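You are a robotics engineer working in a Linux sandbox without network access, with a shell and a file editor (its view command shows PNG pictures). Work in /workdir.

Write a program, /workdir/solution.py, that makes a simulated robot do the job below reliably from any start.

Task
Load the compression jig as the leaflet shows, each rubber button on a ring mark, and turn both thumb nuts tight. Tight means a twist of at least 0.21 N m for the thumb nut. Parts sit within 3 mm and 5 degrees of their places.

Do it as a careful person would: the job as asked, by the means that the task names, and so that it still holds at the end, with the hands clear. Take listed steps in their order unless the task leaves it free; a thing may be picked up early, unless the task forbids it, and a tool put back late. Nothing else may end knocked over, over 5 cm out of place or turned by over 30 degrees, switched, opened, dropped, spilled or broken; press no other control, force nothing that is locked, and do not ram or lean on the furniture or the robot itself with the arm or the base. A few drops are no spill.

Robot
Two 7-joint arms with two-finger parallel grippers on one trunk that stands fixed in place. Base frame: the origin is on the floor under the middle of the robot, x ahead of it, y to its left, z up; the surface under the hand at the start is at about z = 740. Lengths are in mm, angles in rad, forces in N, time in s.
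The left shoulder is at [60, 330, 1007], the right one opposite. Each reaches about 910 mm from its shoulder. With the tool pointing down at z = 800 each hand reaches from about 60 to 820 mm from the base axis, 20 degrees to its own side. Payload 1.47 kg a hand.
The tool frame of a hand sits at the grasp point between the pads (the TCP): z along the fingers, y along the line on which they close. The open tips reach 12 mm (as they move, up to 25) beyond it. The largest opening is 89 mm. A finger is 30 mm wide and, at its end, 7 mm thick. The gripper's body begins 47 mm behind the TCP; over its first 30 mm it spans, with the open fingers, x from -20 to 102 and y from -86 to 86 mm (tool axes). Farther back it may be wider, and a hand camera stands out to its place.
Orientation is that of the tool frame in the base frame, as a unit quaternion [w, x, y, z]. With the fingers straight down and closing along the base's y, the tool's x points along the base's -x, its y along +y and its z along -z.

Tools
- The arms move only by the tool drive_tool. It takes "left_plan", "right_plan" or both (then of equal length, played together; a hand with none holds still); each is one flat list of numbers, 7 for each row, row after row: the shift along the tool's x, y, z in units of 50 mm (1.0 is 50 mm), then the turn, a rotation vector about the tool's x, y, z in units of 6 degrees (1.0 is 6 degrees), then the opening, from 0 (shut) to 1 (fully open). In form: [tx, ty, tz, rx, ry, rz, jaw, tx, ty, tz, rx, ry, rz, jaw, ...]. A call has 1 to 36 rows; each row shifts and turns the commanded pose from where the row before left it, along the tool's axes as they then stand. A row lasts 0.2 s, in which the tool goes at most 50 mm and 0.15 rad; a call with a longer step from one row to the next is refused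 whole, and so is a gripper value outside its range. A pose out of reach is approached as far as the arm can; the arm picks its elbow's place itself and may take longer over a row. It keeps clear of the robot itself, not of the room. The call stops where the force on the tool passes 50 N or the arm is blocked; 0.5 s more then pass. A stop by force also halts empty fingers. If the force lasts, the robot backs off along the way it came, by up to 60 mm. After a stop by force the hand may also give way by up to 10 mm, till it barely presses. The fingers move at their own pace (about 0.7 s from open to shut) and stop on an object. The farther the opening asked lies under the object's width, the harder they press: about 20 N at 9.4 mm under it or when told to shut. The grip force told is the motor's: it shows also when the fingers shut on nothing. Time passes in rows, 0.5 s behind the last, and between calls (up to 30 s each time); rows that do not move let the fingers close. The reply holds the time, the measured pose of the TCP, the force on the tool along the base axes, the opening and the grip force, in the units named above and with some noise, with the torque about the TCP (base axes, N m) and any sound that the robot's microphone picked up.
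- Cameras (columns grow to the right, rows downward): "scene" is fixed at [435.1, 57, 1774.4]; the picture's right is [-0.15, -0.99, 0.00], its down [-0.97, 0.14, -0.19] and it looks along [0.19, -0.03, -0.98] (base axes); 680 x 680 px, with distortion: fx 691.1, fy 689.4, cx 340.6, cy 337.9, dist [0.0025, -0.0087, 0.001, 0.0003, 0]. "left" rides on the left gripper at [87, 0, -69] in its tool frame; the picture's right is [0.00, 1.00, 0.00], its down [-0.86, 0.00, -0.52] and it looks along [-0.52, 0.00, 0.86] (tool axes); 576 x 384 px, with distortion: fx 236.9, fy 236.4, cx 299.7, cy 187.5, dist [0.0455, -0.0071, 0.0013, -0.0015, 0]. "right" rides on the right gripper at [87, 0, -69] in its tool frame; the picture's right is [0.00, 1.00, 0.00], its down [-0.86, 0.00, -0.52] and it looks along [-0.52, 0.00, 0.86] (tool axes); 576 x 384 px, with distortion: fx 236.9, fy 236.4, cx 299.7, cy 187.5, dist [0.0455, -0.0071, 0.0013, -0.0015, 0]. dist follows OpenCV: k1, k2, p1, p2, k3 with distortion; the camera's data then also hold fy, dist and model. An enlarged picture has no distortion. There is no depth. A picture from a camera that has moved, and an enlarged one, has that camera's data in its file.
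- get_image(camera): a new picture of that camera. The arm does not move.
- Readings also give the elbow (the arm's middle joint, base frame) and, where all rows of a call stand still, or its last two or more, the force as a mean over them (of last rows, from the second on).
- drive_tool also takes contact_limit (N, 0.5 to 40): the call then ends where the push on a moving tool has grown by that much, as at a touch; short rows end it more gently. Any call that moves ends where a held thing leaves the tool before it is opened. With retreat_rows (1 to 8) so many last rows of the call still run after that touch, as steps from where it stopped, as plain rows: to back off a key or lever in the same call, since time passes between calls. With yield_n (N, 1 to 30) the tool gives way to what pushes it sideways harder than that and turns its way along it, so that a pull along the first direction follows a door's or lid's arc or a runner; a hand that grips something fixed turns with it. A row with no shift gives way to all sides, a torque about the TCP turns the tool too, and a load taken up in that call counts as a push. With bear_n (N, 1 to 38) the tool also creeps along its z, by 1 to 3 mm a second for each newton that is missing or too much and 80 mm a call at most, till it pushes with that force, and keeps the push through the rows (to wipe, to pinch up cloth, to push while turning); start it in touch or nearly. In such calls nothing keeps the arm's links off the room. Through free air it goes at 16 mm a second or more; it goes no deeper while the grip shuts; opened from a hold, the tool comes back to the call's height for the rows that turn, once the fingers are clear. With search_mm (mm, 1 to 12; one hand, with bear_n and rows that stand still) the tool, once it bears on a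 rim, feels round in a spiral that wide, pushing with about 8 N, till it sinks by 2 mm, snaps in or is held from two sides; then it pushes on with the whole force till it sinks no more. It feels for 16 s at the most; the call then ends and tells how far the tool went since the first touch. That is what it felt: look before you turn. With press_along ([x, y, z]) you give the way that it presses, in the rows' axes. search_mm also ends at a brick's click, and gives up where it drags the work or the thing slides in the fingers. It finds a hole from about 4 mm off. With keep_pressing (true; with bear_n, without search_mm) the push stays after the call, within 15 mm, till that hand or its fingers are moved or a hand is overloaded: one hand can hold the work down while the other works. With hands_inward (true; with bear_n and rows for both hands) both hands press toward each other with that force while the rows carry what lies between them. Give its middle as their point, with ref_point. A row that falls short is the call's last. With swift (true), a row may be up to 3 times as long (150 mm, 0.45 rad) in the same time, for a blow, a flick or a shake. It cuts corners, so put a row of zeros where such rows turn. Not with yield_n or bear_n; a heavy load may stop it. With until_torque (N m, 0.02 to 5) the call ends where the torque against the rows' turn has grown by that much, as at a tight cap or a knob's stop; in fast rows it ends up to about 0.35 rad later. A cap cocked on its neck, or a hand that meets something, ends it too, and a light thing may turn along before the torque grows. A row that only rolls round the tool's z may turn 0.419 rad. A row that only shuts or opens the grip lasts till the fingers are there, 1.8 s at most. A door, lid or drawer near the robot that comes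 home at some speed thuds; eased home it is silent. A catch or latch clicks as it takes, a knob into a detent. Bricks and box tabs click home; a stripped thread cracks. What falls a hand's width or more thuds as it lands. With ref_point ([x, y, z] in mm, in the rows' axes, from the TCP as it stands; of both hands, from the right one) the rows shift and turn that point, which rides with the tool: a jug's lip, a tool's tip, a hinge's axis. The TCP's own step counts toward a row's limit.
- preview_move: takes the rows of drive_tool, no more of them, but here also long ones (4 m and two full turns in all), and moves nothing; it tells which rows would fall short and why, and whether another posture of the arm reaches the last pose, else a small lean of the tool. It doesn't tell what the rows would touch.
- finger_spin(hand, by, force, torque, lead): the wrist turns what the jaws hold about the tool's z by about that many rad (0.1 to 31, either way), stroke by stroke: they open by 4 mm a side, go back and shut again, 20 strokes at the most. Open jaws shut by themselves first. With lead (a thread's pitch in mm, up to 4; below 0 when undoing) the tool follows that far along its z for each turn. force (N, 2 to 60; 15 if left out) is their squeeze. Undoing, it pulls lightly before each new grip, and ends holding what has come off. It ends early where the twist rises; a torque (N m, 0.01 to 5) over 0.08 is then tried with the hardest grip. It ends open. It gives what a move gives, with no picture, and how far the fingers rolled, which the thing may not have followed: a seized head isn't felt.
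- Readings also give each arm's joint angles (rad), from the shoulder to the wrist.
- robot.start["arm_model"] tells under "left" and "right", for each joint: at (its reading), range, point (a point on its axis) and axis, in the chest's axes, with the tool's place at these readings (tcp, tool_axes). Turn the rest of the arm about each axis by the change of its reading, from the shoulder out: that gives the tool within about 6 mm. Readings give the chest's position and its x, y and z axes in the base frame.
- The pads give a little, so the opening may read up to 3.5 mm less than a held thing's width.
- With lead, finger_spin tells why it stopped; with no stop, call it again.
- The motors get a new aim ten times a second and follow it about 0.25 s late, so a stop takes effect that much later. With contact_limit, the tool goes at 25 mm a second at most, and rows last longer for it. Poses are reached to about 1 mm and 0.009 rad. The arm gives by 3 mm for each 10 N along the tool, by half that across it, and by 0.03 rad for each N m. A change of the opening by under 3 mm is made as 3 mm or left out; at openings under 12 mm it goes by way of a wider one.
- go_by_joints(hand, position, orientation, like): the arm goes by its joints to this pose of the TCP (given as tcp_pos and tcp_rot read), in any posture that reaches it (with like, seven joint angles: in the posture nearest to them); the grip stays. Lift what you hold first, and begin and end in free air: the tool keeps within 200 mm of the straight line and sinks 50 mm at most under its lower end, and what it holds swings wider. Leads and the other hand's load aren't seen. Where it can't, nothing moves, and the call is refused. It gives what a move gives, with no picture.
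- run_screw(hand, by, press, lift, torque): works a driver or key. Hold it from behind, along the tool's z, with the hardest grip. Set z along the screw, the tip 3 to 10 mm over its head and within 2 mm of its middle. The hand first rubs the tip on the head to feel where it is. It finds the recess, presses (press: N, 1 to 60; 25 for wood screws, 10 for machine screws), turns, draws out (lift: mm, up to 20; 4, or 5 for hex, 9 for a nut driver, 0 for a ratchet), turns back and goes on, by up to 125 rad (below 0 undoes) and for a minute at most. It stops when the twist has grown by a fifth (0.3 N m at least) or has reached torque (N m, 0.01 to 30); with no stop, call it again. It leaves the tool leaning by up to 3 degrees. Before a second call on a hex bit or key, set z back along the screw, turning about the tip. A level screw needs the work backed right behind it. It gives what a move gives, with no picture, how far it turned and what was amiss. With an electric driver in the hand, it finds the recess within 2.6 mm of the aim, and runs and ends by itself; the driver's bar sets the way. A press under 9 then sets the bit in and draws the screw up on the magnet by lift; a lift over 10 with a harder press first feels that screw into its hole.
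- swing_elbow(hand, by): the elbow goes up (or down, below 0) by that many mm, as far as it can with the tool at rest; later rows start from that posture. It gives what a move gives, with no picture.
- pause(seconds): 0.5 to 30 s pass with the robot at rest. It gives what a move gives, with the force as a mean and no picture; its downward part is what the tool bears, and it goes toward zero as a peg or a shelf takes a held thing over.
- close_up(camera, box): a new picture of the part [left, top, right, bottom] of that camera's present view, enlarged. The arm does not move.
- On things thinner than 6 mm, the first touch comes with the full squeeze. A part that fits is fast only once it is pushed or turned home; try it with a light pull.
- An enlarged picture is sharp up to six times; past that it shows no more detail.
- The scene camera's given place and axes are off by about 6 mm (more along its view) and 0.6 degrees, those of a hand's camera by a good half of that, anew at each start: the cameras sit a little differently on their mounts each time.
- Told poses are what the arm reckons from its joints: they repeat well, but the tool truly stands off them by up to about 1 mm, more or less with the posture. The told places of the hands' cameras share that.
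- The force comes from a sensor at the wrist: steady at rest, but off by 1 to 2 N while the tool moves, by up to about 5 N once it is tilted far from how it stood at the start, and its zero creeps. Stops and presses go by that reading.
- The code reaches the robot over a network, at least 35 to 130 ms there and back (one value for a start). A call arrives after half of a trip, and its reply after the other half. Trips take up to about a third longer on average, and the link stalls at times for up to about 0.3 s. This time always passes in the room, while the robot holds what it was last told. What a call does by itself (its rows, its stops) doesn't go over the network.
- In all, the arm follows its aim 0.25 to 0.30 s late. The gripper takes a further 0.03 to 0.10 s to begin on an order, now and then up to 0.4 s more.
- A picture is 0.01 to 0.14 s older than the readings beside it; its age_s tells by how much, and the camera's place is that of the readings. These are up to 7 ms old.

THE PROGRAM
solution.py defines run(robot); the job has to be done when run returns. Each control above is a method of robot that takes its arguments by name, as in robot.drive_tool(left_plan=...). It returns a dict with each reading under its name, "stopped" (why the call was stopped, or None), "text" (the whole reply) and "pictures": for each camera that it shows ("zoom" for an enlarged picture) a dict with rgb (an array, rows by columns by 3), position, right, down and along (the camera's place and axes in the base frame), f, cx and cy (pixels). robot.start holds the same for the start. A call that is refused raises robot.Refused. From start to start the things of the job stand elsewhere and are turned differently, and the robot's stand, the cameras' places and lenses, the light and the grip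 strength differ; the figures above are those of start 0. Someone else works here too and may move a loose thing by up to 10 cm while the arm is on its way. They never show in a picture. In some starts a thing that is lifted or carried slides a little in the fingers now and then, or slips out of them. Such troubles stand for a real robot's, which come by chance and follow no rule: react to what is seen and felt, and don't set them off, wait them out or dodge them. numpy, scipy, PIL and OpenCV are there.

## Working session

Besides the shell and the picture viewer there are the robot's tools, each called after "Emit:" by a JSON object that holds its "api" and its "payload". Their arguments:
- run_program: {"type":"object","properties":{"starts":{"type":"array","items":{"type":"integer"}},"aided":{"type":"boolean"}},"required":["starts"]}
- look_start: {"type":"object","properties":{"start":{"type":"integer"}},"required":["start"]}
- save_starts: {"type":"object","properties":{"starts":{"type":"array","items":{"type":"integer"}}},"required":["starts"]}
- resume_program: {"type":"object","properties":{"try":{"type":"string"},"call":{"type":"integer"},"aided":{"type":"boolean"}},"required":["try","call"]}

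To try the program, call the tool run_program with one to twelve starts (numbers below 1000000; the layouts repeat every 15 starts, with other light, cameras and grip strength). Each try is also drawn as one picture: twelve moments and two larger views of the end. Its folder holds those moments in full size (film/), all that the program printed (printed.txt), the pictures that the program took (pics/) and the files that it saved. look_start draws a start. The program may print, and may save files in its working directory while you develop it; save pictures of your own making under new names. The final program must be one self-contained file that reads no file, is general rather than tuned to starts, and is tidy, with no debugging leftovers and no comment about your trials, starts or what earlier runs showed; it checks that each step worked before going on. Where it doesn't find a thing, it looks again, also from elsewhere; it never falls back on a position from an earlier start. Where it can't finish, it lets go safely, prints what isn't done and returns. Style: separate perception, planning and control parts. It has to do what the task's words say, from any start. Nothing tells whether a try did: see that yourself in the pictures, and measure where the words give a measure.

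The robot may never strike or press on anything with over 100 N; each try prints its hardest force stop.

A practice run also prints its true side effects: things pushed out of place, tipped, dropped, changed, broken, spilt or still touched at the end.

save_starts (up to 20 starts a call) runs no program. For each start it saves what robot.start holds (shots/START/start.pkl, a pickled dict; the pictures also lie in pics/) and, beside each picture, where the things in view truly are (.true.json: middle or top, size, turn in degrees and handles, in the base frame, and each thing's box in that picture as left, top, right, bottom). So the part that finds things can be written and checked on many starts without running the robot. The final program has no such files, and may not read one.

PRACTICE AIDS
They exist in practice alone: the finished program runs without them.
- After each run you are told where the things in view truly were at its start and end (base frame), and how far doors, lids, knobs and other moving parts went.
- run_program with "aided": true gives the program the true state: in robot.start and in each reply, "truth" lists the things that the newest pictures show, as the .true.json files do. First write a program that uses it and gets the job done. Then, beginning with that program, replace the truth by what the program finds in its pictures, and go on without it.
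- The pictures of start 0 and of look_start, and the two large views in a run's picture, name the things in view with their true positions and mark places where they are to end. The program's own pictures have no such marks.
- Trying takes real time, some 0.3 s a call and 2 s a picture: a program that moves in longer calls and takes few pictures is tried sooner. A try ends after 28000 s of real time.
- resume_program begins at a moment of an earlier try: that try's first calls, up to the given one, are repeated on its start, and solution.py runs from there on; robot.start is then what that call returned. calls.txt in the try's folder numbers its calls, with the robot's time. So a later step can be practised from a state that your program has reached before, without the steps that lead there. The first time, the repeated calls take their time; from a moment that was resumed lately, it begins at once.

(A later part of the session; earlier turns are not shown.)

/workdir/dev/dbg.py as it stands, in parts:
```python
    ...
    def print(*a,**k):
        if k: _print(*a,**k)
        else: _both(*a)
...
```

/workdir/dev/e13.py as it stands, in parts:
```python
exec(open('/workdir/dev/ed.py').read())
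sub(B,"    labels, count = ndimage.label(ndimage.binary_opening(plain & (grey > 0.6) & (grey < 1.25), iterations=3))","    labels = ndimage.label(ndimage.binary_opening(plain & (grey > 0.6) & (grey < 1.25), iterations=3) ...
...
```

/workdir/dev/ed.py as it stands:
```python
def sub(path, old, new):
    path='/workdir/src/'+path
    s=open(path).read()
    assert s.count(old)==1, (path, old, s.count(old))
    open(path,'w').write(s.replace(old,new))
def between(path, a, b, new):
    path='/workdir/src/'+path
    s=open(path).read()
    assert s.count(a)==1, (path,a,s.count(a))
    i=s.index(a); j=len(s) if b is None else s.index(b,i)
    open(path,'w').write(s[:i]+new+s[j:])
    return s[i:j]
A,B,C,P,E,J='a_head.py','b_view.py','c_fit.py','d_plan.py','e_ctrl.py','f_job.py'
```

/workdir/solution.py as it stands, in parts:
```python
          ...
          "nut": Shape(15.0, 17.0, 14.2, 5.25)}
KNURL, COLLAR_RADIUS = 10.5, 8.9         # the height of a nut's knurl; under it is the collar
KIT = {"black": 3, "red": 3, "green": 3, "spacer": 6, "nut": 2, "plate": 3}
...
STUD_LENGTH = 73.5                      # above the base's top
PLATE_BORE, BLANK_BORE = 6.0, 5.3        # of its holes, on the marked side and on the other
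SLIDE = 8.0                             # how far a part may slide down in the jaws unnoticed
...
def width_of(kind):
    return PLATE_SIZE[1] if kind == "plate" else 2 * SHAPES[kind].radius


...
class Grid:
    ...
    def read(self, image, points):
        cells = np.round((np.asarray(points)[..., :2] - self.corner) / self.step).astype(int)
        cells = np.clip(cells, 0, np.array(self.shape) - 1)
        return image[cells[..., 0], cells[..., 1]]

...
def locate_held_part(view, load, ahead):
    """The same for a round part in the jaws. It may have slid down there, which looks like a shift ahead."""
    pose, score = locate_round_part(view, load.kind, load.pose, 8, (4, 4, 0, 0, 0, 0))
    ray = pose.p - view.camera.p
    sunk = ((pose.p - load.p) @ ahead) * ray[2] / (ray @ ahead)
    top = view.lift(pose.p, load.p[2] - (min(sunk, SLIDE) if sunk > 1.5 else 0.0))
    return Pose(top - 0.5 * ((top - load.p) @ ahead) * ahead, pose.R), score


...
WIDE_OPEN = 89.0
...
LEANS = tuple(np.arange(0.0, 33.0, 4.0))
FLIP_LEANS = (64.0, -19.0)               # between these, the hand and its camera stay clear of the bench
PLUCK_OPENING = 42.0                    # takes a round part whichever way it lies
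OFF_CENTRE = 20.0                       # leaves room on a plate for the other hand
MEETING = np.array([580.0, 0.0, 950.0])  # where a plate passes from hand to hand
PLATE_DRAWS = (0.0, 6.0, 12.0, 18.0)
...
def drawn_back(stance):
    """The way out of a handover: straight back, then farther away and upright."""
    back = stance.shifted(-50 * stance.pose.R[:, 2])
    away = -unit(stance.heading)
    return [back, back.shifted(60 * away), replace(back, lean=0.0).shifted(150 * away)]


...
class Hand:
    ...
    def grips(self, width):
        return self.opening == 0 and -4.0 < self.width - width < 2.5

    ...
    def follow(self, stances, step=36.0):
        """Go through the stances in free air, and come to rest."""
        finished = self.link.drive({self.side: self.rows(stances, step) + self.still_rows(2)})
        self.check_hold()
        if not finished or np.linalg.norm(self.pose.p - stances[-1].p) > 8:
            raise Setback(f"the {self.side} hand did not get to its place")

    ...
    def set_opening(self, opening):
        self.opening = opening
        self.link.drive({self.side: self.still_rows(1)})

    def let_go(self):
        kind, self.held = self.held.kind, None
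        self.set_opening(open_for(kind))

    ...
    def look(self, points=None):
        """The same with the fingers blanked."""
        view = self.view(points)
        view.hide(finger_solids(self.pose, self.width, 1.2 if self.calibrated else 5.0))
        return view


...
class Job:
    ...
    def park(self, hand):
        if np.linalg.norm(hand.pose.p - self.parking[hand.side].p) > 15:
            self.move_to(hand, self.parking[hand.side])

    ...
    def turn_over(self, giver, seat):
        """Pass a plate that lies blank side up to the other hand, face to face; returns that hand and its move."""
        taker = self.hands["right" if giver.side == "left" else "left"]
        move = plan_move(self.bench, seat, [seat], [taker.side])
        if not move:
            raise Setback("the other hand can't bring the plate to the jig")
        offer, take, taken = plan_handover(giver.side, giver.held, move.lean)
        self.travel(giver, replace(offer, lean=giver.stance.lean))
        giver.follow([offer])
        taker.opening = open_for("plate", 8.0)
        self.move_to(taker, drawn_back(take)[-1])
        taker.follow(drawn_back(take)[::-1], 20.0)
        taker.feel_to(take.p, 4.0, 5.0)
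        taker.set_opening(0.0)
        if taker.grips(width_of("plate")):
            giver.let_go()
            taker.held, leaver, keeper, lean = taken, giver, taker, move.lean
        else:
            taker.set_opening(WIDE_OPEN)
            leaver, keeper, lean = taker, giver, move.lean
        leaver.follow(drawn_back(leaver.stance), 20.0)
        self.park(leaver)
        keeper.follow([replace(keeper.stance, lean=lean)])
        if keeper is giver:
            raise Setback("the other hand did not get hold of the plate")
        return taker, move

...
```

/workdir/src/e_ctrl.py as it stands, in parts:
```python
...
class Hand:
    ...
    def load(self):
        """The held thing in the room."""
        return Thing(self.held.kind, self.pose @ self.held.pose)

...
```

View /workdir/pics/a.png

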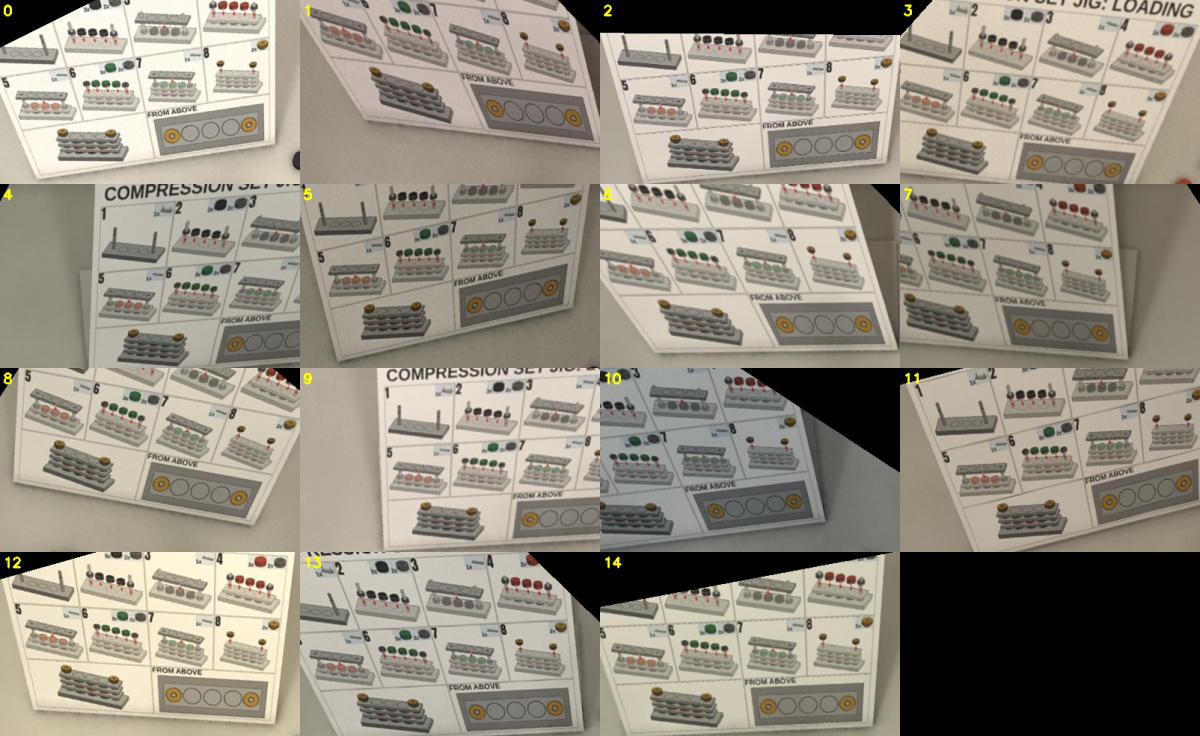

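```bash
cd /workdir; cat > dev/e14.py <<'E'
exec(open('/workdir/dev/ed.py').read())
sub(C,'''"""The same for a round part in the jaws. It may have slid down there, which looks like a shift ahead."""''','''"""The pose and score of a round part in the jaws. It may have slid down there, which looks like a shift ahead."""''')
between(J,'''        if taker.grips(width_of("plate")):
            giver.let_go()''','''        if keeper is giver:''','''        if taker.grips(width_of("plate")):
            giver.let_go()
            taker.held, leaver, keeper = taken, giver, taker
        else:
            taker.set_opening(WIDE_OPEN)
            leaver, keeper = taker, giver
        leaver.follow(drawn_back(leaver.stance), 20.0)
        self.park(leaver)
        keeper.follow([replace(keeper.stance, lean=move.lean)])
''')
sub(P,"FLIP_LEANS = (64.0, -19.0)               #","FLIP_LEANS = (64.0, -19.0)              #")
sub(P,"MEETING = np.array([580.0, 0.0, 950.0])  # where a plate passes from hand to hand","MEETING = np.array([580.0, 0.0, 950.0])     # where a plate passes from hand to hand")
sub(A,"KNURL, COLLAR_RADIUS = 10.5, 8.9         #","KNURL, COLLAR_RADIUS = 10.5, 8.9        #")
sub(A,"PLATE_BORE, BLANK_BORE = 6.0, 5.3        # of its holes, on the marked side and on the other","PLATE_BORE, BLANK_BORE = 6.0, 5.3       # radii of a plate's holes, on its marked side and on the other")
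sub(E,'"""The same with the fingers blanked."""','"""A view from the hand\'s camera with the fingers blanked."""')
E
python dev/e14.py; python dev/lint.py; cat src/*.py > solution.py; python -m py_compile solution.py && echo ok; grep -nE "#|\"\"\"" solution.py | grep -iE "\btrial|\btry\b|\btries\b|\bstart\b|\bruns?\b|debug|todo|earlier" | cut -c1-170; grep -nE "open\(|pickle|truth|print\(" solution.py | cut -c1-150; md5sum solution.py; cp solution.py dev/final_v1.txt
```

```text
undefined top x
undefined top y
2394 lines
ok
250:    """A level raster; rows run along x and columns along y."""
281:        """For each cell, how well the edges run along a circle round it (1 at best)."""
1052:        self.jig = None                 # the base's top; its x axis runs from the right stud to the left
1205:    """Stances from start to goal, as low as the things under way allow."""
2307:        """Put a nut on its stud and run it down to the top plate."""
2374:                print("Setback:", setback)
2387:        print("Not done: the nuts are not tight; parts not in the jig:", ", ".join(missing) or "none")
1a157588f5f3c09f43de39650187f518  solution.py
```

Emit:
{"api": "run_program", "payload": {"starts": [6012,6013,6014,6015,6016,6017,6018,6019,6020,6021,6022,6023], "aided": false}}

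```text
start 6012: the program ran to its end; ended at 1182 s after 479 calls; force stops 0; side effects: none; picture: runs/044_start6012/film.png
truly, at the start (base frame, mm): jig base middle [758.0, -15.0, 785.0], turned -90.0 degrees; rubber button middle [561.0, -192.0, 746.0], turned -72.0 degrees; rubber button middle [816.0, -226.0, 746.0], turned -61.0 degrees; rubber button middle [628.0, -179.0, 746.0], turned -104.0 degrees; spacer ring middle [520.0, 2.0, 745.0], turned -93.0 degrees; spacer ring middle [601.0, 67.0, 745.0], turned -70.0 degrees; steel plate middle [609.0, 210.0, 758.0], turned -89.0 degrees; rubber button middle [635.0, -230.0, 746.0], turned -73.0 degrees; rubber button middle [718.0, -296.0, 746.0], turned -100.0 degrees; rubber button middle [751.0, -149.0, 746.0], turned -96.0 degrees; spacer ring middle [550.0, 51.0, 745.0], turned -66.0 degrees; spacer ring middle [624.0, 5.0, 745.0], turned -95.0 degrees; steel plate middle [689.0, 211.0, 758.0], turned -89.0 degrees; rubber button middle [604.0, -292.0, 746.0], turned -57.0 degrees; rubber button middle [687.0, -166.0, 746.0], turned -80.0 degrees; rubber button middle [746.0, -227.0, 746.0], turned -115.0 degrees
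truly, at the end (base frame, mm): jig base middle [720.0, -1.0, 785.0], turned -90.0 degrees; steel plate middle [720.0, -1.0, 813.0], turned -90.0 degrees; steel plate middle [721.0, -1.0, 772.0], turned -90.0 degrees; rubber button middle [686.0, -3.0, 802.0], turned -93.0 degrees; steel plate middle [719.0, -1.0, 793.0], turned -90.0 degrees; thumb nut middle [720.0, -73.0, 826.0], turned -75.0 degrees; thumb nut middle [720.0, 72.0, 825.0], turned -28.0 degrees; locking pin middle [600.0, -460.0, 748.0], turned -90.0 degrees; locking pin middle [600.0, -515.0, 748.0], turned -90.0 degrees; loading beam middle [588.0, -720.0, 755.0], turned -90.0 degrees
Setback: the jaws did not close on the red part

start 6013: the program ran to its end; ended at 1349 s after 536 calls; force stops 0; side effects: none; picture: runs/044_start6013/film.png
truly, at the start (base frame, mm): jig base middle [758.0, -15.0, 785.0], turned -90.0 degrees; rubber button middle [581.0, -188.0, 746.0], turned -114.0 degrees; rubber button middle [709.0, -251.0, 746.0], turned -79.0 degrees; rubber button middle [763.0, -356.0, 746.0], turned -103.0 degrees; spacer ring middle [518.0, 40.0, 745.0], turned -89.0 degrees; spacer ring middle [578.0, 71.0, 745.0], turned -98.0 degrees; steel plate middle [569.0, 197.0, 758.0], turned -85.0 degrees; rubber button middle [545.0, -242.0, 746.0], turned -64.0 degrees; rubber button middle [693.0, -342.0, 746.0], turned -82.0 degrees; rubber button middle [787.0, -150.0, 746.0], turned -93.0 degrees; spacer ring middle [660.0, 56.0, 745.0], turned -85.0 degrees; spacer ring middle [678.0, 13.0, 745.0], turned -84.0 degrees; steel plate middle [649.0, 204.0, 758.0], turned -85.0 degrees; rubber button middle [542.0, -298.0, 746.0], turned -92.0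 degrees; rubber button middle [702.0, -198.0, 746.0], turned -97.0 degrees; rubber button middle [872.0, -247.0, 746.0], turned -55.0 degrees
truly, at the end (base frame, mm): jig base middle [719.0, 0.0, 785.0], turned -90.0 degrees; steel plate middle [718.0, 0.0, 812.0], turned -90.0 degrees; spacer ring middle [719.0, -71.0, 781.0], turned -66.0 degrees; steel plate middle [719.0, 0.0, 792.0], turned -90.0 degrees; spacer ring middle [718.0, -72.0, 801.0], turned -92.0 degrees; steel plate middle [719.0, 0.0, 772.0], turned -90.0 degrees; thumb nut middle [719.0, -72.0, 825.0], turned -152.0 degrees; thumb nut middle [719.0, 72.0, 825.0], turned -65.0 degrees; locking pin middle [600.0, -460.0, 748.0], turned -90.0 degrees; locking pin middle [600.0, -515.0, 748.0], turned -90.0 degrees; support anvil middle [713.0, -478.0, 771.0], turned -90.0 degrees; loading beam middle [588.0, -720.0, 755.0], turned -90.0 degrees; support anvil middle [713.0, -542.0, 771.0], turned -90.0 degrees; plate rest middle [649.0, 203.0, 747.0], turned -86.0 degrees
Setback: the jaws did not close on the black part
Setback: the plate part has left the left hand

start 6014: the program ran to its end; ended at 1280 s after 524 calls; force stops 0; side effects: none; picture: runs/044_start6014/film.png
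truly, at the start (base frame, mm): jig base middle [758.0, -15.0, 785.0], turned -90.0 degrees; rubber button middle [642.0, -178.0, 746.0], turned -104.0 degrees; rubber button middle [698.0, -254.0, 746.0], turned -84.0 degrees; rubber button middle [853.0, -293.0, 746.0], turned -52.0 degrees; spacer ring middle [524.0, 47.0, 745.0], turned -112.0 degrees; spacer ring middle [657.0, 60.0, 745.0], turned -70.0 degrees; steel plate middle [578.0, 202.0, 758.0], turned -84.0 degrees; rubber button middle [572.0, -231.0, 746.0], turned -107.0 degrees; rubber button middle [747.0, -322.0, 746.0], turned -66.0 degrees; rubber button middle [750.0, -154.0, 746.0], turned -100.0 degrees; spacer ring middle [611.0, 70.0, 745.0], turned -103.0 degrees; spacer ring middle [687.0, -56.0, 745.0], turned -79.0 degrees; steel plate middle [658.0, 210.0, 758.0], turned -84.0 degrees; rubber button middle [641.0, -344.0, 746.0], turned -60.0 degrees; rubber button middle [694.0, -202.0, 746.0], turned -101.0 degrees; rubber button middle [749.0, -227.0, 746.0], turned -100.0 degrees
truly, at the end (base frame, mm): jig base middle [720.0, -1.0, 785.0], turned -90.0 degrees; steel plate middle [720.0, -1.0, 812.0], turned -90.0 degrees; spacer ring middle [720.0, -72.0, 761.0], turned -68.0 degrees; steel plate middle [719.0, -1.0, 772.0], turned -90.0 degrees; steel plate middle [720.0, -1.0, 792.0], turned -90.0 degrees; thumb nut middle [720.0, 71.0, 825.0], turned -29.0 degrees; thumb nut middle [720.0, -73.0, 824.0], turned 132.0 degrees; locking pin middle [600.0, -460.0, 748.0], turned -90.0 degrees; locking pin middle [600.0, -515.0, 748.0], turned -90.0 degrees; support anvil middle [713.0, -478.0, 771.0], turned -90.0 degrees; loading beam middle [588.0, -720.0, 755.0],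 turned -90.0 degrees; plate rest middle [658.0, 210.0, 747.0], turned -84.0 degrees

start 6015: the program ran to its end; ended at 1242 s after 479 calls; force stops 0; side effects: none; picture: runs/044_start6015/film.png
truly, at the start (base frame, mm): jig base middle [758.0, -15.0, 785.0], turned -90.0 degrees; rubber button middle [619.0, -177.0, 746.0], turned -78.0 degrees; rubber button middle [570.0, -150.0, 746.0], turned -88.0 degrees; rubber button middle [862.0, -235.0, 746.0], turned -67.0 degrees; spacer ring middle [534.0, 43.0, 745.0], turned -93.0 degrees; spacer ring middle [620.0, 90.0, 745.0], turned -91.0 degrees; steel plate middle [581.0, 238.0, 758.0], turned -95.0 degrees; rubber button middle [704.0, -238.0, 746.0], turned -66.0 degrees; rubber button middle [750.0, -325.0, 746.0], turned -79.0 degrees; rubber button middle [755.0, -161.0, 746.0], turned -61.0 degrees; spacer ring middle [529.0, -21.0, 745.0], turned -92.0 degrees; spacer ring middle [583.0, 11.0, 745.0], turned -108.0 degrees; steel plate middle [660.0, 230.0, 758.0], turned -95.0 degrees; rubber button middle [526.0, -200.0, 746.0], turned -74.0 degrees; rubber button middle [701.0, -185.0, 746.0], turned -96.0 degrees; rubber button middle [771.0, -277.0, 746.0], turned -91.0 degrees
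truly, at the end (base frame, mm): jig base middle [720.0, -1.0, 785.0], turned -90.0 degrees; steel plate middle [721.0, -1.0, 812.0], turned -90.0 degrees; spacer ring middle [720.0, -73.0, 801.0], turned -100.0 degrees; steel plate middle [720.0, -1.0, 792.0], turned -90.0 degrees; steel plate middle [720.0, -2.0, 772.0], turned -90.0 degrees; thumb nut middle [720.0, -73.0, 824.0], turned 132.0 degrees; thumb nut middle [720.0, 71.0, 825.0], turned -6.0 degrees; locking pin middle [600.0, -460.0, 748.0], turned -90.0 degrees; locking pin middle [600.0, -515.0, 748.0], turned -90.0 degrees; support anvil middle [713.0, -478.0, 771.0], turned -90.0 degrees; loading beam middle [588.0, -720.0, 755.0], turned -90.0 degrees; plate rest middle [660.0, 230.0, 747.0], turned -95.0 degrees

start 6016: the program ran to its end; ended at 1384 s after 585 calls; force stops 0; side effects: none; picture: runs/044_start6016/film.png
truly, at the start (base frame, mm): jig base middle [758.0, -15.0, 785.0], turned -90.0 degrees; rubber button middle [619.0, -185.0, 746.0], turned -105.0 degrees; rubber button middle [707.0, -241.0, 746.0], turned -100.0 degrees; rubber button middle [804.0, -338.0, 746.0], turned -90.0 degrees; spacer ring middle [516.0, 39.0, 745.0], turned -90.0 degrees; spacer ring middle [668.0, 65.0, 745.0], turned -75.0 degrees; steel plate middle [593.0, 208.0, 758.0], turned -84.0 degrees; rubber button middle [594.0, -238.0, 746.0], turned -97.0 degrees; rubber button middle [714.0, -300.0, 746.0], turned -79.0 degrees; rubber button middle [768.0, -171.0, 746.0], turned -101.0 degrees; spacer ring middle [675.0, -116.0, 745.0], turned -116.0 degrees; spacer ring middle [647.0, 7.0, 745.0], turned -104.0 degrees; steel plate middle [673.0, 215.0, 758.0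], turned -84.0 degrees; rubber button middle [530.0, -226.0, 746.0], turned -88.0 degrees; rubber button middle [566.0, -55.0, 746.0], turned -91.0 degrees; rubber button middle [784.0, -222.0, 746.0], turned -79.0 degrees
truly, at the end (base frame, mm): jig base middle [721.0, -1.0, 785.0], turned -90.0 degrees; steel plate middle [720.0, 0.0, 812.0], turned -90.0 degrees; steel plate middle [721.0, -1.0, 772.0], turned -90.0 degrees; spacer ring middle [720.0, -73.0, 801.0], turned -73.0 degrees; steel plate middle [721.0, -1.0, 792.0], turned -90.0 degrees; thumb nut middle [721.0, -73.0, 825.0], turned -83.0 degrees; thumb nut middle [721.0, 71.0, 824.0], turned -152.0 degrees; locking pin middle [600.0, -460.0, 748.0], turned -90.0 degrees; locking pin middle [600.0, -515.0, 748.0], turned -90.0 degrees; support anvil middle [713.0, -478.0, 771.0], turned -90.0 degrees; loading beam middle [588.0, -720.0, 755.0], turned -90.0 degrees; support anvil middle [713.0, -542.0, 771.0], turned -90.0 degrees; plate rest middle [673.0, 216.0, 747.0], turned -84.0 degrees
Setback: the jaws did not close on the spacer part

start 6017: the program ran to its end; ended at 1335 s after 535 calls; force stops 0; side effects: none; picture: runs/044_start6017/film.png
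truly, at the start (base frame, mm): jig base middle [758.0, -15.0, 785.0], turned -90.0 degrees; rubber button middle [583.0, -69.0, 746.0], turned -63.0 degrees; rubber button middle [820.0, -284.0, 746.0], turned -75.0 degrees; rubber button middle [781.0, -336.0, 746.0], turned -68.0 degrees; spacer ring middle [682.0, 78.0, 745.0], turned -72.0 degrees; spacer ring middle [688.0, -34.0, 745.0], turned -80.0 degrees; steel plate middle [569.0, 245.0, 758.0], turned -98.0 degrees; rubber button middle [634.0, -215.0, 746.0], turned -96.0 degrees; rubber button middle [570.0, -225.0, 746.0], turned -109.0 degrees; rubber button middle [678.0, -111.0, 746.0], turned -91.0 degrees; spacer ring middle [598.0, 97.0, 745.0], turned -97.0 degrees; spacer ring middle [636.0, 36.0, 745.0], turned -102.0 degrees; steel plate middle [648.0, 233.0, 758.0], turned -98.0 degrees; rubber button middle [711.0, -363.0, 746.0], turned -96.0 degrees; rubber button middle [752.0, -188.0, 746.0], turned -54.0 degrees; rubber button middle [744.0, -268.0, 746.0], turned -83.0 degrees
truly, at the end (base frame, mm): jig base middle [719.0, -3.0, 785.0], turned -90.0 degrees; spacer ring middle [720.0, -75.0, 761.0], turned -70.0 degrees; steel plate middle [720.0, -3.0, 812.0], turned -90.0 degrees; spacer ring middle [719.0, -75.0, 781.0], turned -112.0 degrees; steel plate middle [719.0, -4.0, 792.0], turned -90.0 degrees; spacer ring middle [719.0, -75.0, 801.0], turned -89.0 degrees; steel plate middle [719.0, -4.0, 772.0], turned -90.0 degrees; thumb nut middle [719.0, -75.0, 824.0], turned 168.0 degrees; thumb nut middle [719.0, 69.0, 825.0], turned -44.0 degrees; locking pin middle [600.0, -460.0, 748.0], turned -90.0 degrees; locking pin middle [600.0, -515.0, 748.0], turned -90.0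 degrees; support anvil middle [713.0, -478.0, 771.0], turned -90.0 degrees; plate rest middle [648.0, 233.0, 747.0], turned -98.0 degrees; loading beam middle [588.0, -720.0, 755.0], turned -90.0 degrees; support anvil middle [713.0, -542.0, 771.0], turned -90.0 degrees

start 6018: the program ran to its end; ended at 1277 s after 502 calls; force stops 0; side effects: none; picture: runs/044_start6018/film.png
truly, at the start (base frame, mm): jig base middle [758.0, -15.0, 785.0], turned -90.0 degrees; rubber button middle [534.0, -107.0, 746.0], turned -76.0 degrees; rubber button middle [675.0, -242.0, 746.0], turned -65.0 degrees; rubber button middle [878.0, -248.0, 746.0], turned -86.0 degrees; spacer ring middle [678.0, 82.0, 745.0], turned -101.0 degrees; spacer ring middle [681.0, 16.0, 745.0], turned -86.0 degrees; steel plate middle [583.0, 249.0, 758.0], turned -99.0 degrees; rubber button middle [543.0, -233.0, 746.0], turned -92.0 degrees; rubber button middle [692.0, -326.0, 746.0], turned -88.0 degrees; rubber button middle [834.0, -196.0, 746.0], turned -76.0 degrees; spacer ring middle [589.0, 59.0, 745.0], turned -113.0 degrees; spacer ring middle [636.0, 14.0, 745.0], turned -112.0 degrees; steel plate middle [662.0, 237.0, 758.0], turned -99.0 degrees; rubber button middle [624.0, -340.0, 746.0], turned -110.0 degrees; rubber button middle [732.0, -146.0, 746.0], turned -94.0 degrees; rubber button middle [774.0, -257.0, 746.0], turned -95.0 degrees
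truly, at the end (base frame, mm): jig base middle [721.0, -2.0, 785.0], turned -90.0 degrees; steel plate middle [720.0, -2.0, 812.0], turned -90.0 degrees; steel plate middle [720.0, -2.0, 792.0], turned 90.0 degrees; steel plate middle [720.0, -1.0, 772.0], turned 90.0 degrees; thumb nut middle [720.0, 71.0, 824.0], turned -172.0 degrees; thumb nut middle [721.0, -73.0, 825.0], turned 88.0 degrees; locking pin middle [600.0, -460.0, 748.0], turned -90.0 degrees; locking pin middle [600.0, -515.0, 748.0], turned -90.0 degrees; support anvil middle [713.0, -478.0, 771.0], turned -90.0 degrees; loading beam middle [588.0, -720.0, 755.0], turned -90.0 degrees; plate rest middle [662.0, 237.0, 747.0], turned -99.0 degrees; support anvil middle [713.0, -542.0, 771.0], turned -90.0 degrees

start 6019: the program ran to its end; ended at 1216 s after 482 calls; force stops 0; side effects: none; picture: runs/044_start6019/film.png
truly, at the start (base frame, mm): jig base middle [758.0, -15.0, 785.0], turned -90.0 degrees; rubber button middle [592.0, -194.0, 746.0], turned -93.0 degrees; rubber button middle [665.0, -241.0, 746.0], turned -90.0 degrees; rubber button middle [794.0, -347.0, 746.0], turned -121.0 degrees; spacer ring middle [674.0, 47.0, 745.0], turned -84.0 degrees; spacer ring middle [592.0, 64.0, 745.0], turned -87.0 degrees; steel plate middle [600.0, 223.0, 758.0], turned -82.0 degrees; rubber button middle [641.0, -188.0, 746.0], turned -103.0 degrees; rubber button middle [563.0, -269.0, 746.0], turned -125.0 degrees; rubber button middle [769.0, -184.0, 746.0], turned -80.0 degrees; spacer ring middle [540.0, 13.0, 745.0], turned -80.0 degrees; spacer ring middle [635.0, -1.0, 745.0], turned -88.0 degrees; steel plate middle [679.0, 233.0, 758.0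], turned -82.0 degrees; rubber button middle [717.0, -368.0, 746.0], turned -109.0 degrees; rubber button middle [700.0, -170.0, 746.0], turned -97.0 degrees; rubber button middle [769.0, -257.0, 746.0], turned -108.0 degrees
truly, at the end (base frame, mm): jig base middle [719.0, -1.0, 785.0], turned -90.0 degrees; steel plate middle [720.0, -1.0, 813.0], turned -90.0 degrees; spacer ring middle [720.0, -73.0, 781.0], turned -97.0 degrees; steel plate middle [720.0, -1.0, 772.0], turned -90.0 degrees; spacer ring middle [719.0, -73.0, 761.0], turned -125.0 degrees; steel plate middle [720.0, -1.0, 793.0], turned -90.0 degrees; thumb nut middle [719.0, 71.0, 826.0], turned -83.0 degrees; thumb nut middle [720.0, -73.0, 825.0], turned -80.0 degrees; locking pin middle [600.0, -460.0, 748.0], turned -90.0 degrees; locking pin middle [600.0, -515.0, 748.0], turned -90.0 degrees; support anvil middle [713.0, -478.0, 771.0], turned -90.0 degrees; loading beam middle [588.0, -720.0, 755.0], turned -90.0 degrees; plate rest middle [679.0, 233.0, 747.0], turned -82.0 degrees

start 6020: the program ran to its end; ended at 1557 s after 647 calls; force stops 0; side effects: none; picture: runs/044_start6020/film.png
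truly, at the start (base frame, mm): jig base middle [758.0, -15.0, 785.0], turned -90.0 degrees; rubber button middle [613.0, -183.0, 746.0], turned -61.0 degrees; rubber button middle [711.0, -255.0, 746.0], turned -86.0 degrees; rubber button middle [838.0, -216.0, 746.0], turned -99.0 degrees; spacer ring middle [524.0, -1.0, 745.0], turned -96.0 degrees; spacer ring middle [669.0, 70.0, 745.0], turned -83.0 degrees; steel plate middle [571.0, 245.0, 758.0], turned -101.0 degrees; rubber button middle [531.0, -206.0, 746.0], turned -100.0 degrees; rubber button middle [730.0, -318.0, 746.0], turned -102.0 degrees; rubber button middle [761.0, -189.0, 746.0], turned -78.0 degrees; spacer ring middle [674.0, 5.0, 745.0], turned -94.0 degrees; spacer ring middle [614.0, 3.0, 745.0], turned -79.0 degrees; steel plate middle [650.0, 230.0, 758.0], turned -101.0 degrees; rubber button middle [611.0, -332.0, 746.0], turned -54.0 degrees; rubber button middle [708.0, -178.0, 746.0], turned -82.0 degrees; rubber button middle [795.0, -273.0, 746.0], turned -120.0 degrees
truly, at the end (base frame, mm): jig base middle [720.0, -1.0, 785.0], turned -90.0 degrees; spacer ring middle [720.0, -73.0, 801.0], turned -116.0 degrees; steel plate middle [720.0, -2.0, 812.0], turned 90.0 degrees; spacer ring middle [720.0, -74.0, 781.0], turned -133.0 degrees; steel plate middle [720.0, -2.0, 792.0], turned 90.0 degrees; steel plate middle [721.0, -2.0, 772.0], turned 90.0 degrees; thumb nut middle [721.0, -73.0, 825.0], turned -132.0 degrees; thumb nut middle [720.0, 71.0, 825.0], turned -77.0 degrees; locking pin middle [600.0, -460.0, 748.0], turned -90.0 degrees; locking pin middle [600.0, -515.0, 748.0], turned -90.0 degrees; support anvil middle [713.0, -478.0, 771.0], turned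 -90.0 degrees; plate rest middle [647.0, 231.0, 747.0], turned -101.0 degrees; loading beam middle [588.0, -720.0, 755.0], turned -90.0 degrees; support anvil middle [713.0, -542.0, 771.0], turned -90.0 degrees
Setback: the spacer part has left the left hand
Setback: the spacer part has left the left hand

start 6021: the program ran to its end; ended at 1288 s after 520 calls; force stops 0; side effects: none; picture: runs/044_start6021/film.png
truly, at the start (base frame, mm): jig base middle [758.0, -15.0, 785.0], turned -90.0 degrees; rubber button middle [606.0, -165.0, 746.0], turned -103.0 degrees; rubber button middle [553.0, -204.0, 746.0], turned -90.0 degrees; rubber button middle [816.0, -202.0, 746.0], turned -91.0 degrees; spacer ring middle [553.0, 113.0, 745.0], turned -65.0 degrees; spacer ring middle [674.0, -7.0, 745.0], turned -97.0 degrees; steel plate middle [623.0, 236.0, 758.0], turned -97.0 degrees; rubber button middle [639.0, -224.0, 746.0], turned -85.0 degrees; rubber button middle [703.0, -243.0, 746.0], turned -89.0 degrees; rubber button middle [755.0, -191.0, 746.0], turned -92.0 degrees; spacer ring middle [631.0, 65.0, 745.0], turned -106.0 degrees; spacer ring middle [692.0, 88.0, 745.0], turned -92.0 degrees; steel plate middle [702.0, 226.0, 758.0], turned -97.0 degrees; rubber button middle [689.0, -342.0, 746.0], turned -90.0 degrees; rubber button middle [691.0, -159.0, 746.0], turned -91.0 degrees; rubber button middle [769.0, -268.0, 746.0], turned -98.0 degrees
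truly, at the end (base frame, mm): jig base middle [720.0, -1.0, 785.0], turned -90.0 degrees; steel plate middle [720.0, -2.0, 812.0], turned -89.0 degrees; steel plate middle [720.0, 0.0, 772.0], turned -90.0 degrees; steel plate middle [719.0, -2.0, 792.0], turned -90.0 degrees; thumb nut middle [720.0, -73.0, 825.0], turned -108.0 degrees; thumb nut middle [720.0, 71.0, 824.0], turned -89.0 degrees; locking pin middle [600.0, -460.0, 748.0], turned -90.0 degrees; locking pin middle [600.0, -515.0, 748.0], turned -90.0 degrees; support anvil middle [713.0, -478.0, 771.0], turned -90.0 degrees; loading beam middle [588.0, -720.0, 755.0], turned -90.0 degrees; support anvil middle [713.0, -542.0, 771.0], turned -90.0 degrees
Setback: the green part has left the right hand

start 6022: the program ran to its end; ended at 1287 s after 510 calls; force stops 0; side effects: none; picture: runs/044_start6022/film.png
truly, at the start (base frame, mm): jig base middle [758.0, -15.0, 785.0], turned -90.0 degrees; rubber button middle [579.0, -139.0, 746.0], turned -91.0 degrees; rubber button middle [815.0, -284.0, 746.0], turned -100.0 degrees; rubber button middle [754.0, -340.0, 746.0], turned -73.0 degrees; spacer ring middle [539.0, 83.0, 745.0], turned -53.0 degrees; spacer ring middle [674.0, -28.0, 745.0], turned -101.0 degrees; steel plate middle [610.0, 230.0, 758.0], turned -89.0 degrees; rubber button middle [623.0, -217.0, 746.0], turned -69.0 degrees; rubber button middle [697.0, -247.0, 746.0], turned -117.0 degrees; rubber button middle [766.0, -179.0, 746.0], turned -93.0 degrees; spacer ring middle [585.0, 31.0, 745.0], turned -53.0 degrees; spacer ring middle [664.0, 51.0, 745.0], turned -90.0 degrees; steel plate middle [690.0, 231.0, 758.0], turned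 -89.0 degrees; rubber button middle [545.0, -292.0, 746.0], turned -64.0 degrees; rubber button middle [690.0, -171.0, 746.0], turned -97.0 degrees; rubber button middle [761.0, -283.0, 746.0], turned -65.0 degrees
truly, at the end (base frame, mm): jig base middle [720.0, -1.0, 785.0], turned -90.0 degrees; steel plate middle [720.0, -2.0, 812.0], turned -90.0 degrees; steel plate middle [720.0, -2.0, 772.0], turned -91.0 degrees; steel plate middle [720.0, -2.0, 792.0], turned -91.0 degrees; thumb nut middle [720.0, -73.0, 825.0], turned -127.0 degrees; thumb nut middle [721.0, 71.0, 825.0], turned -103.0 degrees; locking pin middle [600.0, -460.0, 748.0], turned -90.0 degrees; locking pin middle [600.0, -515.0, 748.0], turned -90.0 degrees; support anvil middle [713.0, -478.0, 771.0], turned -90.0 degrees; loading beam middle [588.0, -720.0, 755.0], turned -90.0 degrees; plate rest middle [690.0, 231.0, 747.0], turned -89.0 degrees

start 6023: the program ran to its end; ended at 1402 s after 562 calls; force stops 0; side effects: none; picture: runs/044_start6023/film.png
truly, at the start (base frame, mm): jig base middle [758.0, -15.0, 785.0], turned -90.0 degrees; rubber button middle [575.0, -173.0, 746.0], turned -92.0 degrees; rubber button middle [705.0, -248.0, 746.0], turned -91.0 degrees; rubber button middle [741.0, -340.0, 746.0], turned -63.0 degrees; spacer ring middle [688.0, 24.0, 745.0], turned -97.0 degrees; spacer ring middle [646.0, 73.0, 745.0], turned -85.0 degrees; steel plate middle [623.0, 195.0, 758.0], turned -78.0 degrees; rubber button middle [596.0, -239.0, 746.0], turned -96.0 degrees; rubber button middle [681.0, -300.0, 746.0], turned -108.0 degrees; rubber button middle [738.0, -186.0, 746.0], turned -87.0 degrees; spacer ring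 middle [540.0, 77.0, 745.0], turned -119.0 degrees; spacer ring middle [593.0, 13.0, 745.0], turned -127.0 degrees; steel plate middle [701.0, 212.0, 758.0], turned -78.0 degrees; rubber button middle [596.0, -314.0, 746.0], turned -92.0 degrees; rubber button middle [806.0, -236.0, 746.0], turned -82.0 degrees; rubber button middle [756.0, -252.0, 746.0], turned -100.0 degrees
truly, at the end (base frame, mm): jig base middle [719.0, -2.0, 785.0], turned -90.0 degrees; spacer ring middle [718.0, 70.0, 761.0], turned -107.0 degrees; spacer ring middle [719.0, 69.0, 781.0], turned -63.0 degrees; steel plate middle [718.0, -3.0, 792.0], turned -90.0 degrees; spacer ring middle [718.0, 70.0, 801.0], turned -109.0 degrees; steel plate middle [719.0, -2.0, 772.0], turned -90.0 degrees; steel plate middle [718.0, -2.0, 812.0], turned -90.0 degrees; thumb nut middle [719.0, 70.0, 824.0], turned -109.0 degrees; thumb nut middle [719.0, -74.0, 825.0], turned -99.0 degrees; locking pin middle [600.0, -460.0, 748.0], turned -90.0 degrees; locking pin middle [600.0, -515.0, 748.0], turned -90.0 degrees; support anvil middle [713.0, -478.0, 771.0], turned -90.0 degrees; loading beam middle [588.0, -720.0, 755.0], turned -90.0 degrees; support anvil middle [713.0, -542.0, 771.0], turned -90.0 degrees
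Setback: the spacer does not go down to its seat
Setback: the nut part is no longer where it was
```

View /workdir/runs/044_start6012/film.png

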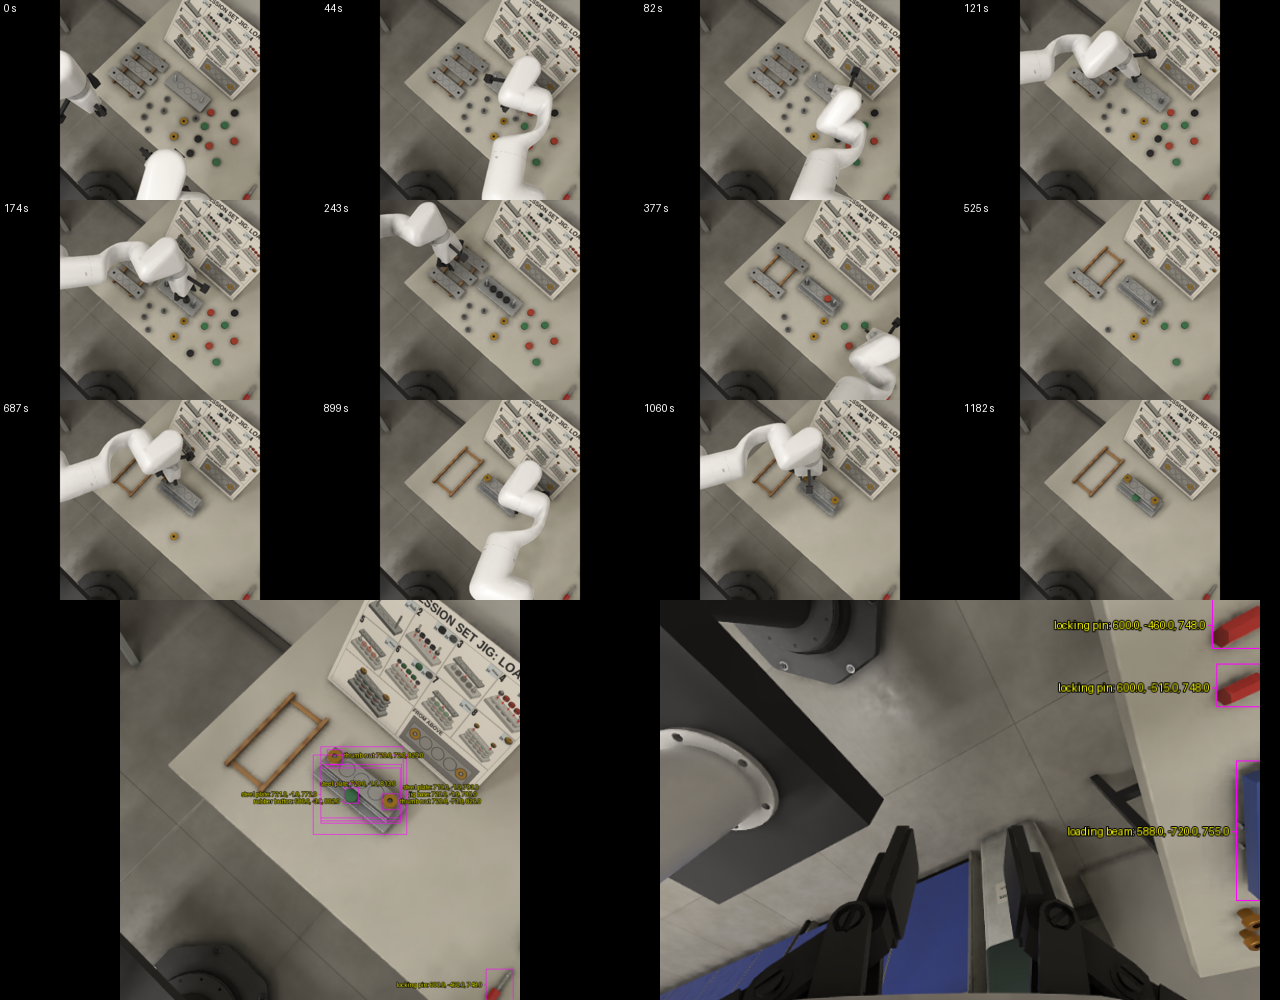

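```bash
cd /workdir; cd runs/044_start6012; python - <<'E'
import glob,json
for f in sorted(glob.glob('pics/*.json'))[-52:]:
    d=json.load(open(f));print(f[5:-5],round(d['f']),[round(x) for x in d['position']],end=' | ')
E
echo; grep -n finger_spin calls.txt | head -2
```

```text
190_zoom 792 [780, -52, 946] | 202_left 237 [669, 26, 900] | 210_zoom 728 [779, 50, 946] | 222_right 237 [821, -161, 909] | 230_zoom 345 [736, 3, 957] | 237_right 237 [784, -295, 918] | 245_zoom 449 [731, 31, 961] | 252_right 237 [683, -223, 926] | 261_zoom 442 [733, 1, 975] | 263_zoom 1069 [422, -156, 1768] | 264_zoom 1166 [422, -156, 1768] | 268_right 237 [754, -286, 925] | 275_zoom 606 [722, 48, 972] | 284_zoom 425 [734, 1, 975] | 287_left 237 [768, 164, 927] | 295_left 237 [673, -52, 959] | 296_zoom 954 [673, -52, 959] | 306_zoom 428 [733, 0, 977] | 311_right 237 [612, 103, 899] | 318_zoom 785 [779, -52, 946] | 330_left 237 [583, -50, 899] | 337_zoom 736 [779, 50, 947] | 349_right 237 [821, -215, 905] | 356_zoom 322 [738, 12, 951] | 363_right 237 [750, -154, 918] | 371_zoom 441 [732, 31, 963] | 378_right 237 [654, -292, 926] | 385_zoom 604 [723, 46, 974] | 394_zoom 425 [732, 0, 975] | 397_left 237 [608, 159, 928] | 404_left 237 [673, -52, 960] | 405_zoom 960 [673, -52, 960] | 416_zoom 427 [731, 0, 976] | 419_left 237 [722, -115, 896] | 420_zoom 782 [722, -115, 896] | 427_zoom 681 [786, 47, 941] | 436_zoom 961 [796, 42, 946] | 442_zoom 970 [796, 41, 943] | 446_right 237 [649, -68, 896] | 447_zoom 826 [649, -69, 896] | 454_zoom 717 [785, -50, 940] | 462_zoom 1014 [797, -42, 945] | 467_zoom 1008 [796, -41, 940] | 471_zoom 957 [796, 43, 942] | 479_zoom 995 [797, -42, 938] | 486_zoom 970 [797, 42, 943] | 494_zoom 1007 [795, -41, 940] | 501_zoom 975 [798, 44, 943] | 509_zoom 1001 [795, -41, 939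] | 516_zoom 970 [798, 44, 940] | 524_zoom 1007 [796, -42, 938] | 531_zoom 961 [796, 43, 940] | 
383:383 747.1 s finger_spin
388:388 804.5 s finger_spin
```

```bash
cd /workdir; ls; ls runs | tail -30; ls runs/044_start6012; ls runs/044_start6012/film; cat runs/044_start6012/printed.txt; wc -l src/*.py
```

```text
__pycache__
dev
mk.sh
mont.py
pics
runs
shots
solution.py
src
src_025
start0
037_start4043
038_start4043
039_start4044
040_start4045
041_start4044
042_start5100
042_start5101
042_start5102
042_start5103
042_start5104
042_start5105
042_start5106
042_start5107
042_start5108
042_start5109
042_start5110
042_start5111
043_start5101
044_start6012
044_start6013
044_start6014
044_start6015
044_start6016
044_start6017
044_start6018
044_start6019
044_start6020
044_start6021
044_start6022
044_start6023
calls.txt
film
film.png
pics
printed.txt
solution.py
00_0s.png
01_44s.png
02_82s.png
03_121s.png
04_174s.png
05_243s.png
06_377s.png
07_525s.png
08_687s.png
09_899s.png
10_1060s.png
11_1182s.png
Setback: the jaws did not close on the red part
   179 src/a_head.py
   286 src/b_view.py
   402 src/c_fit.py
   638 src/d_plan.py
   187 src/e_ctrl.py
   701 src/f_job.py
  2393 total
```

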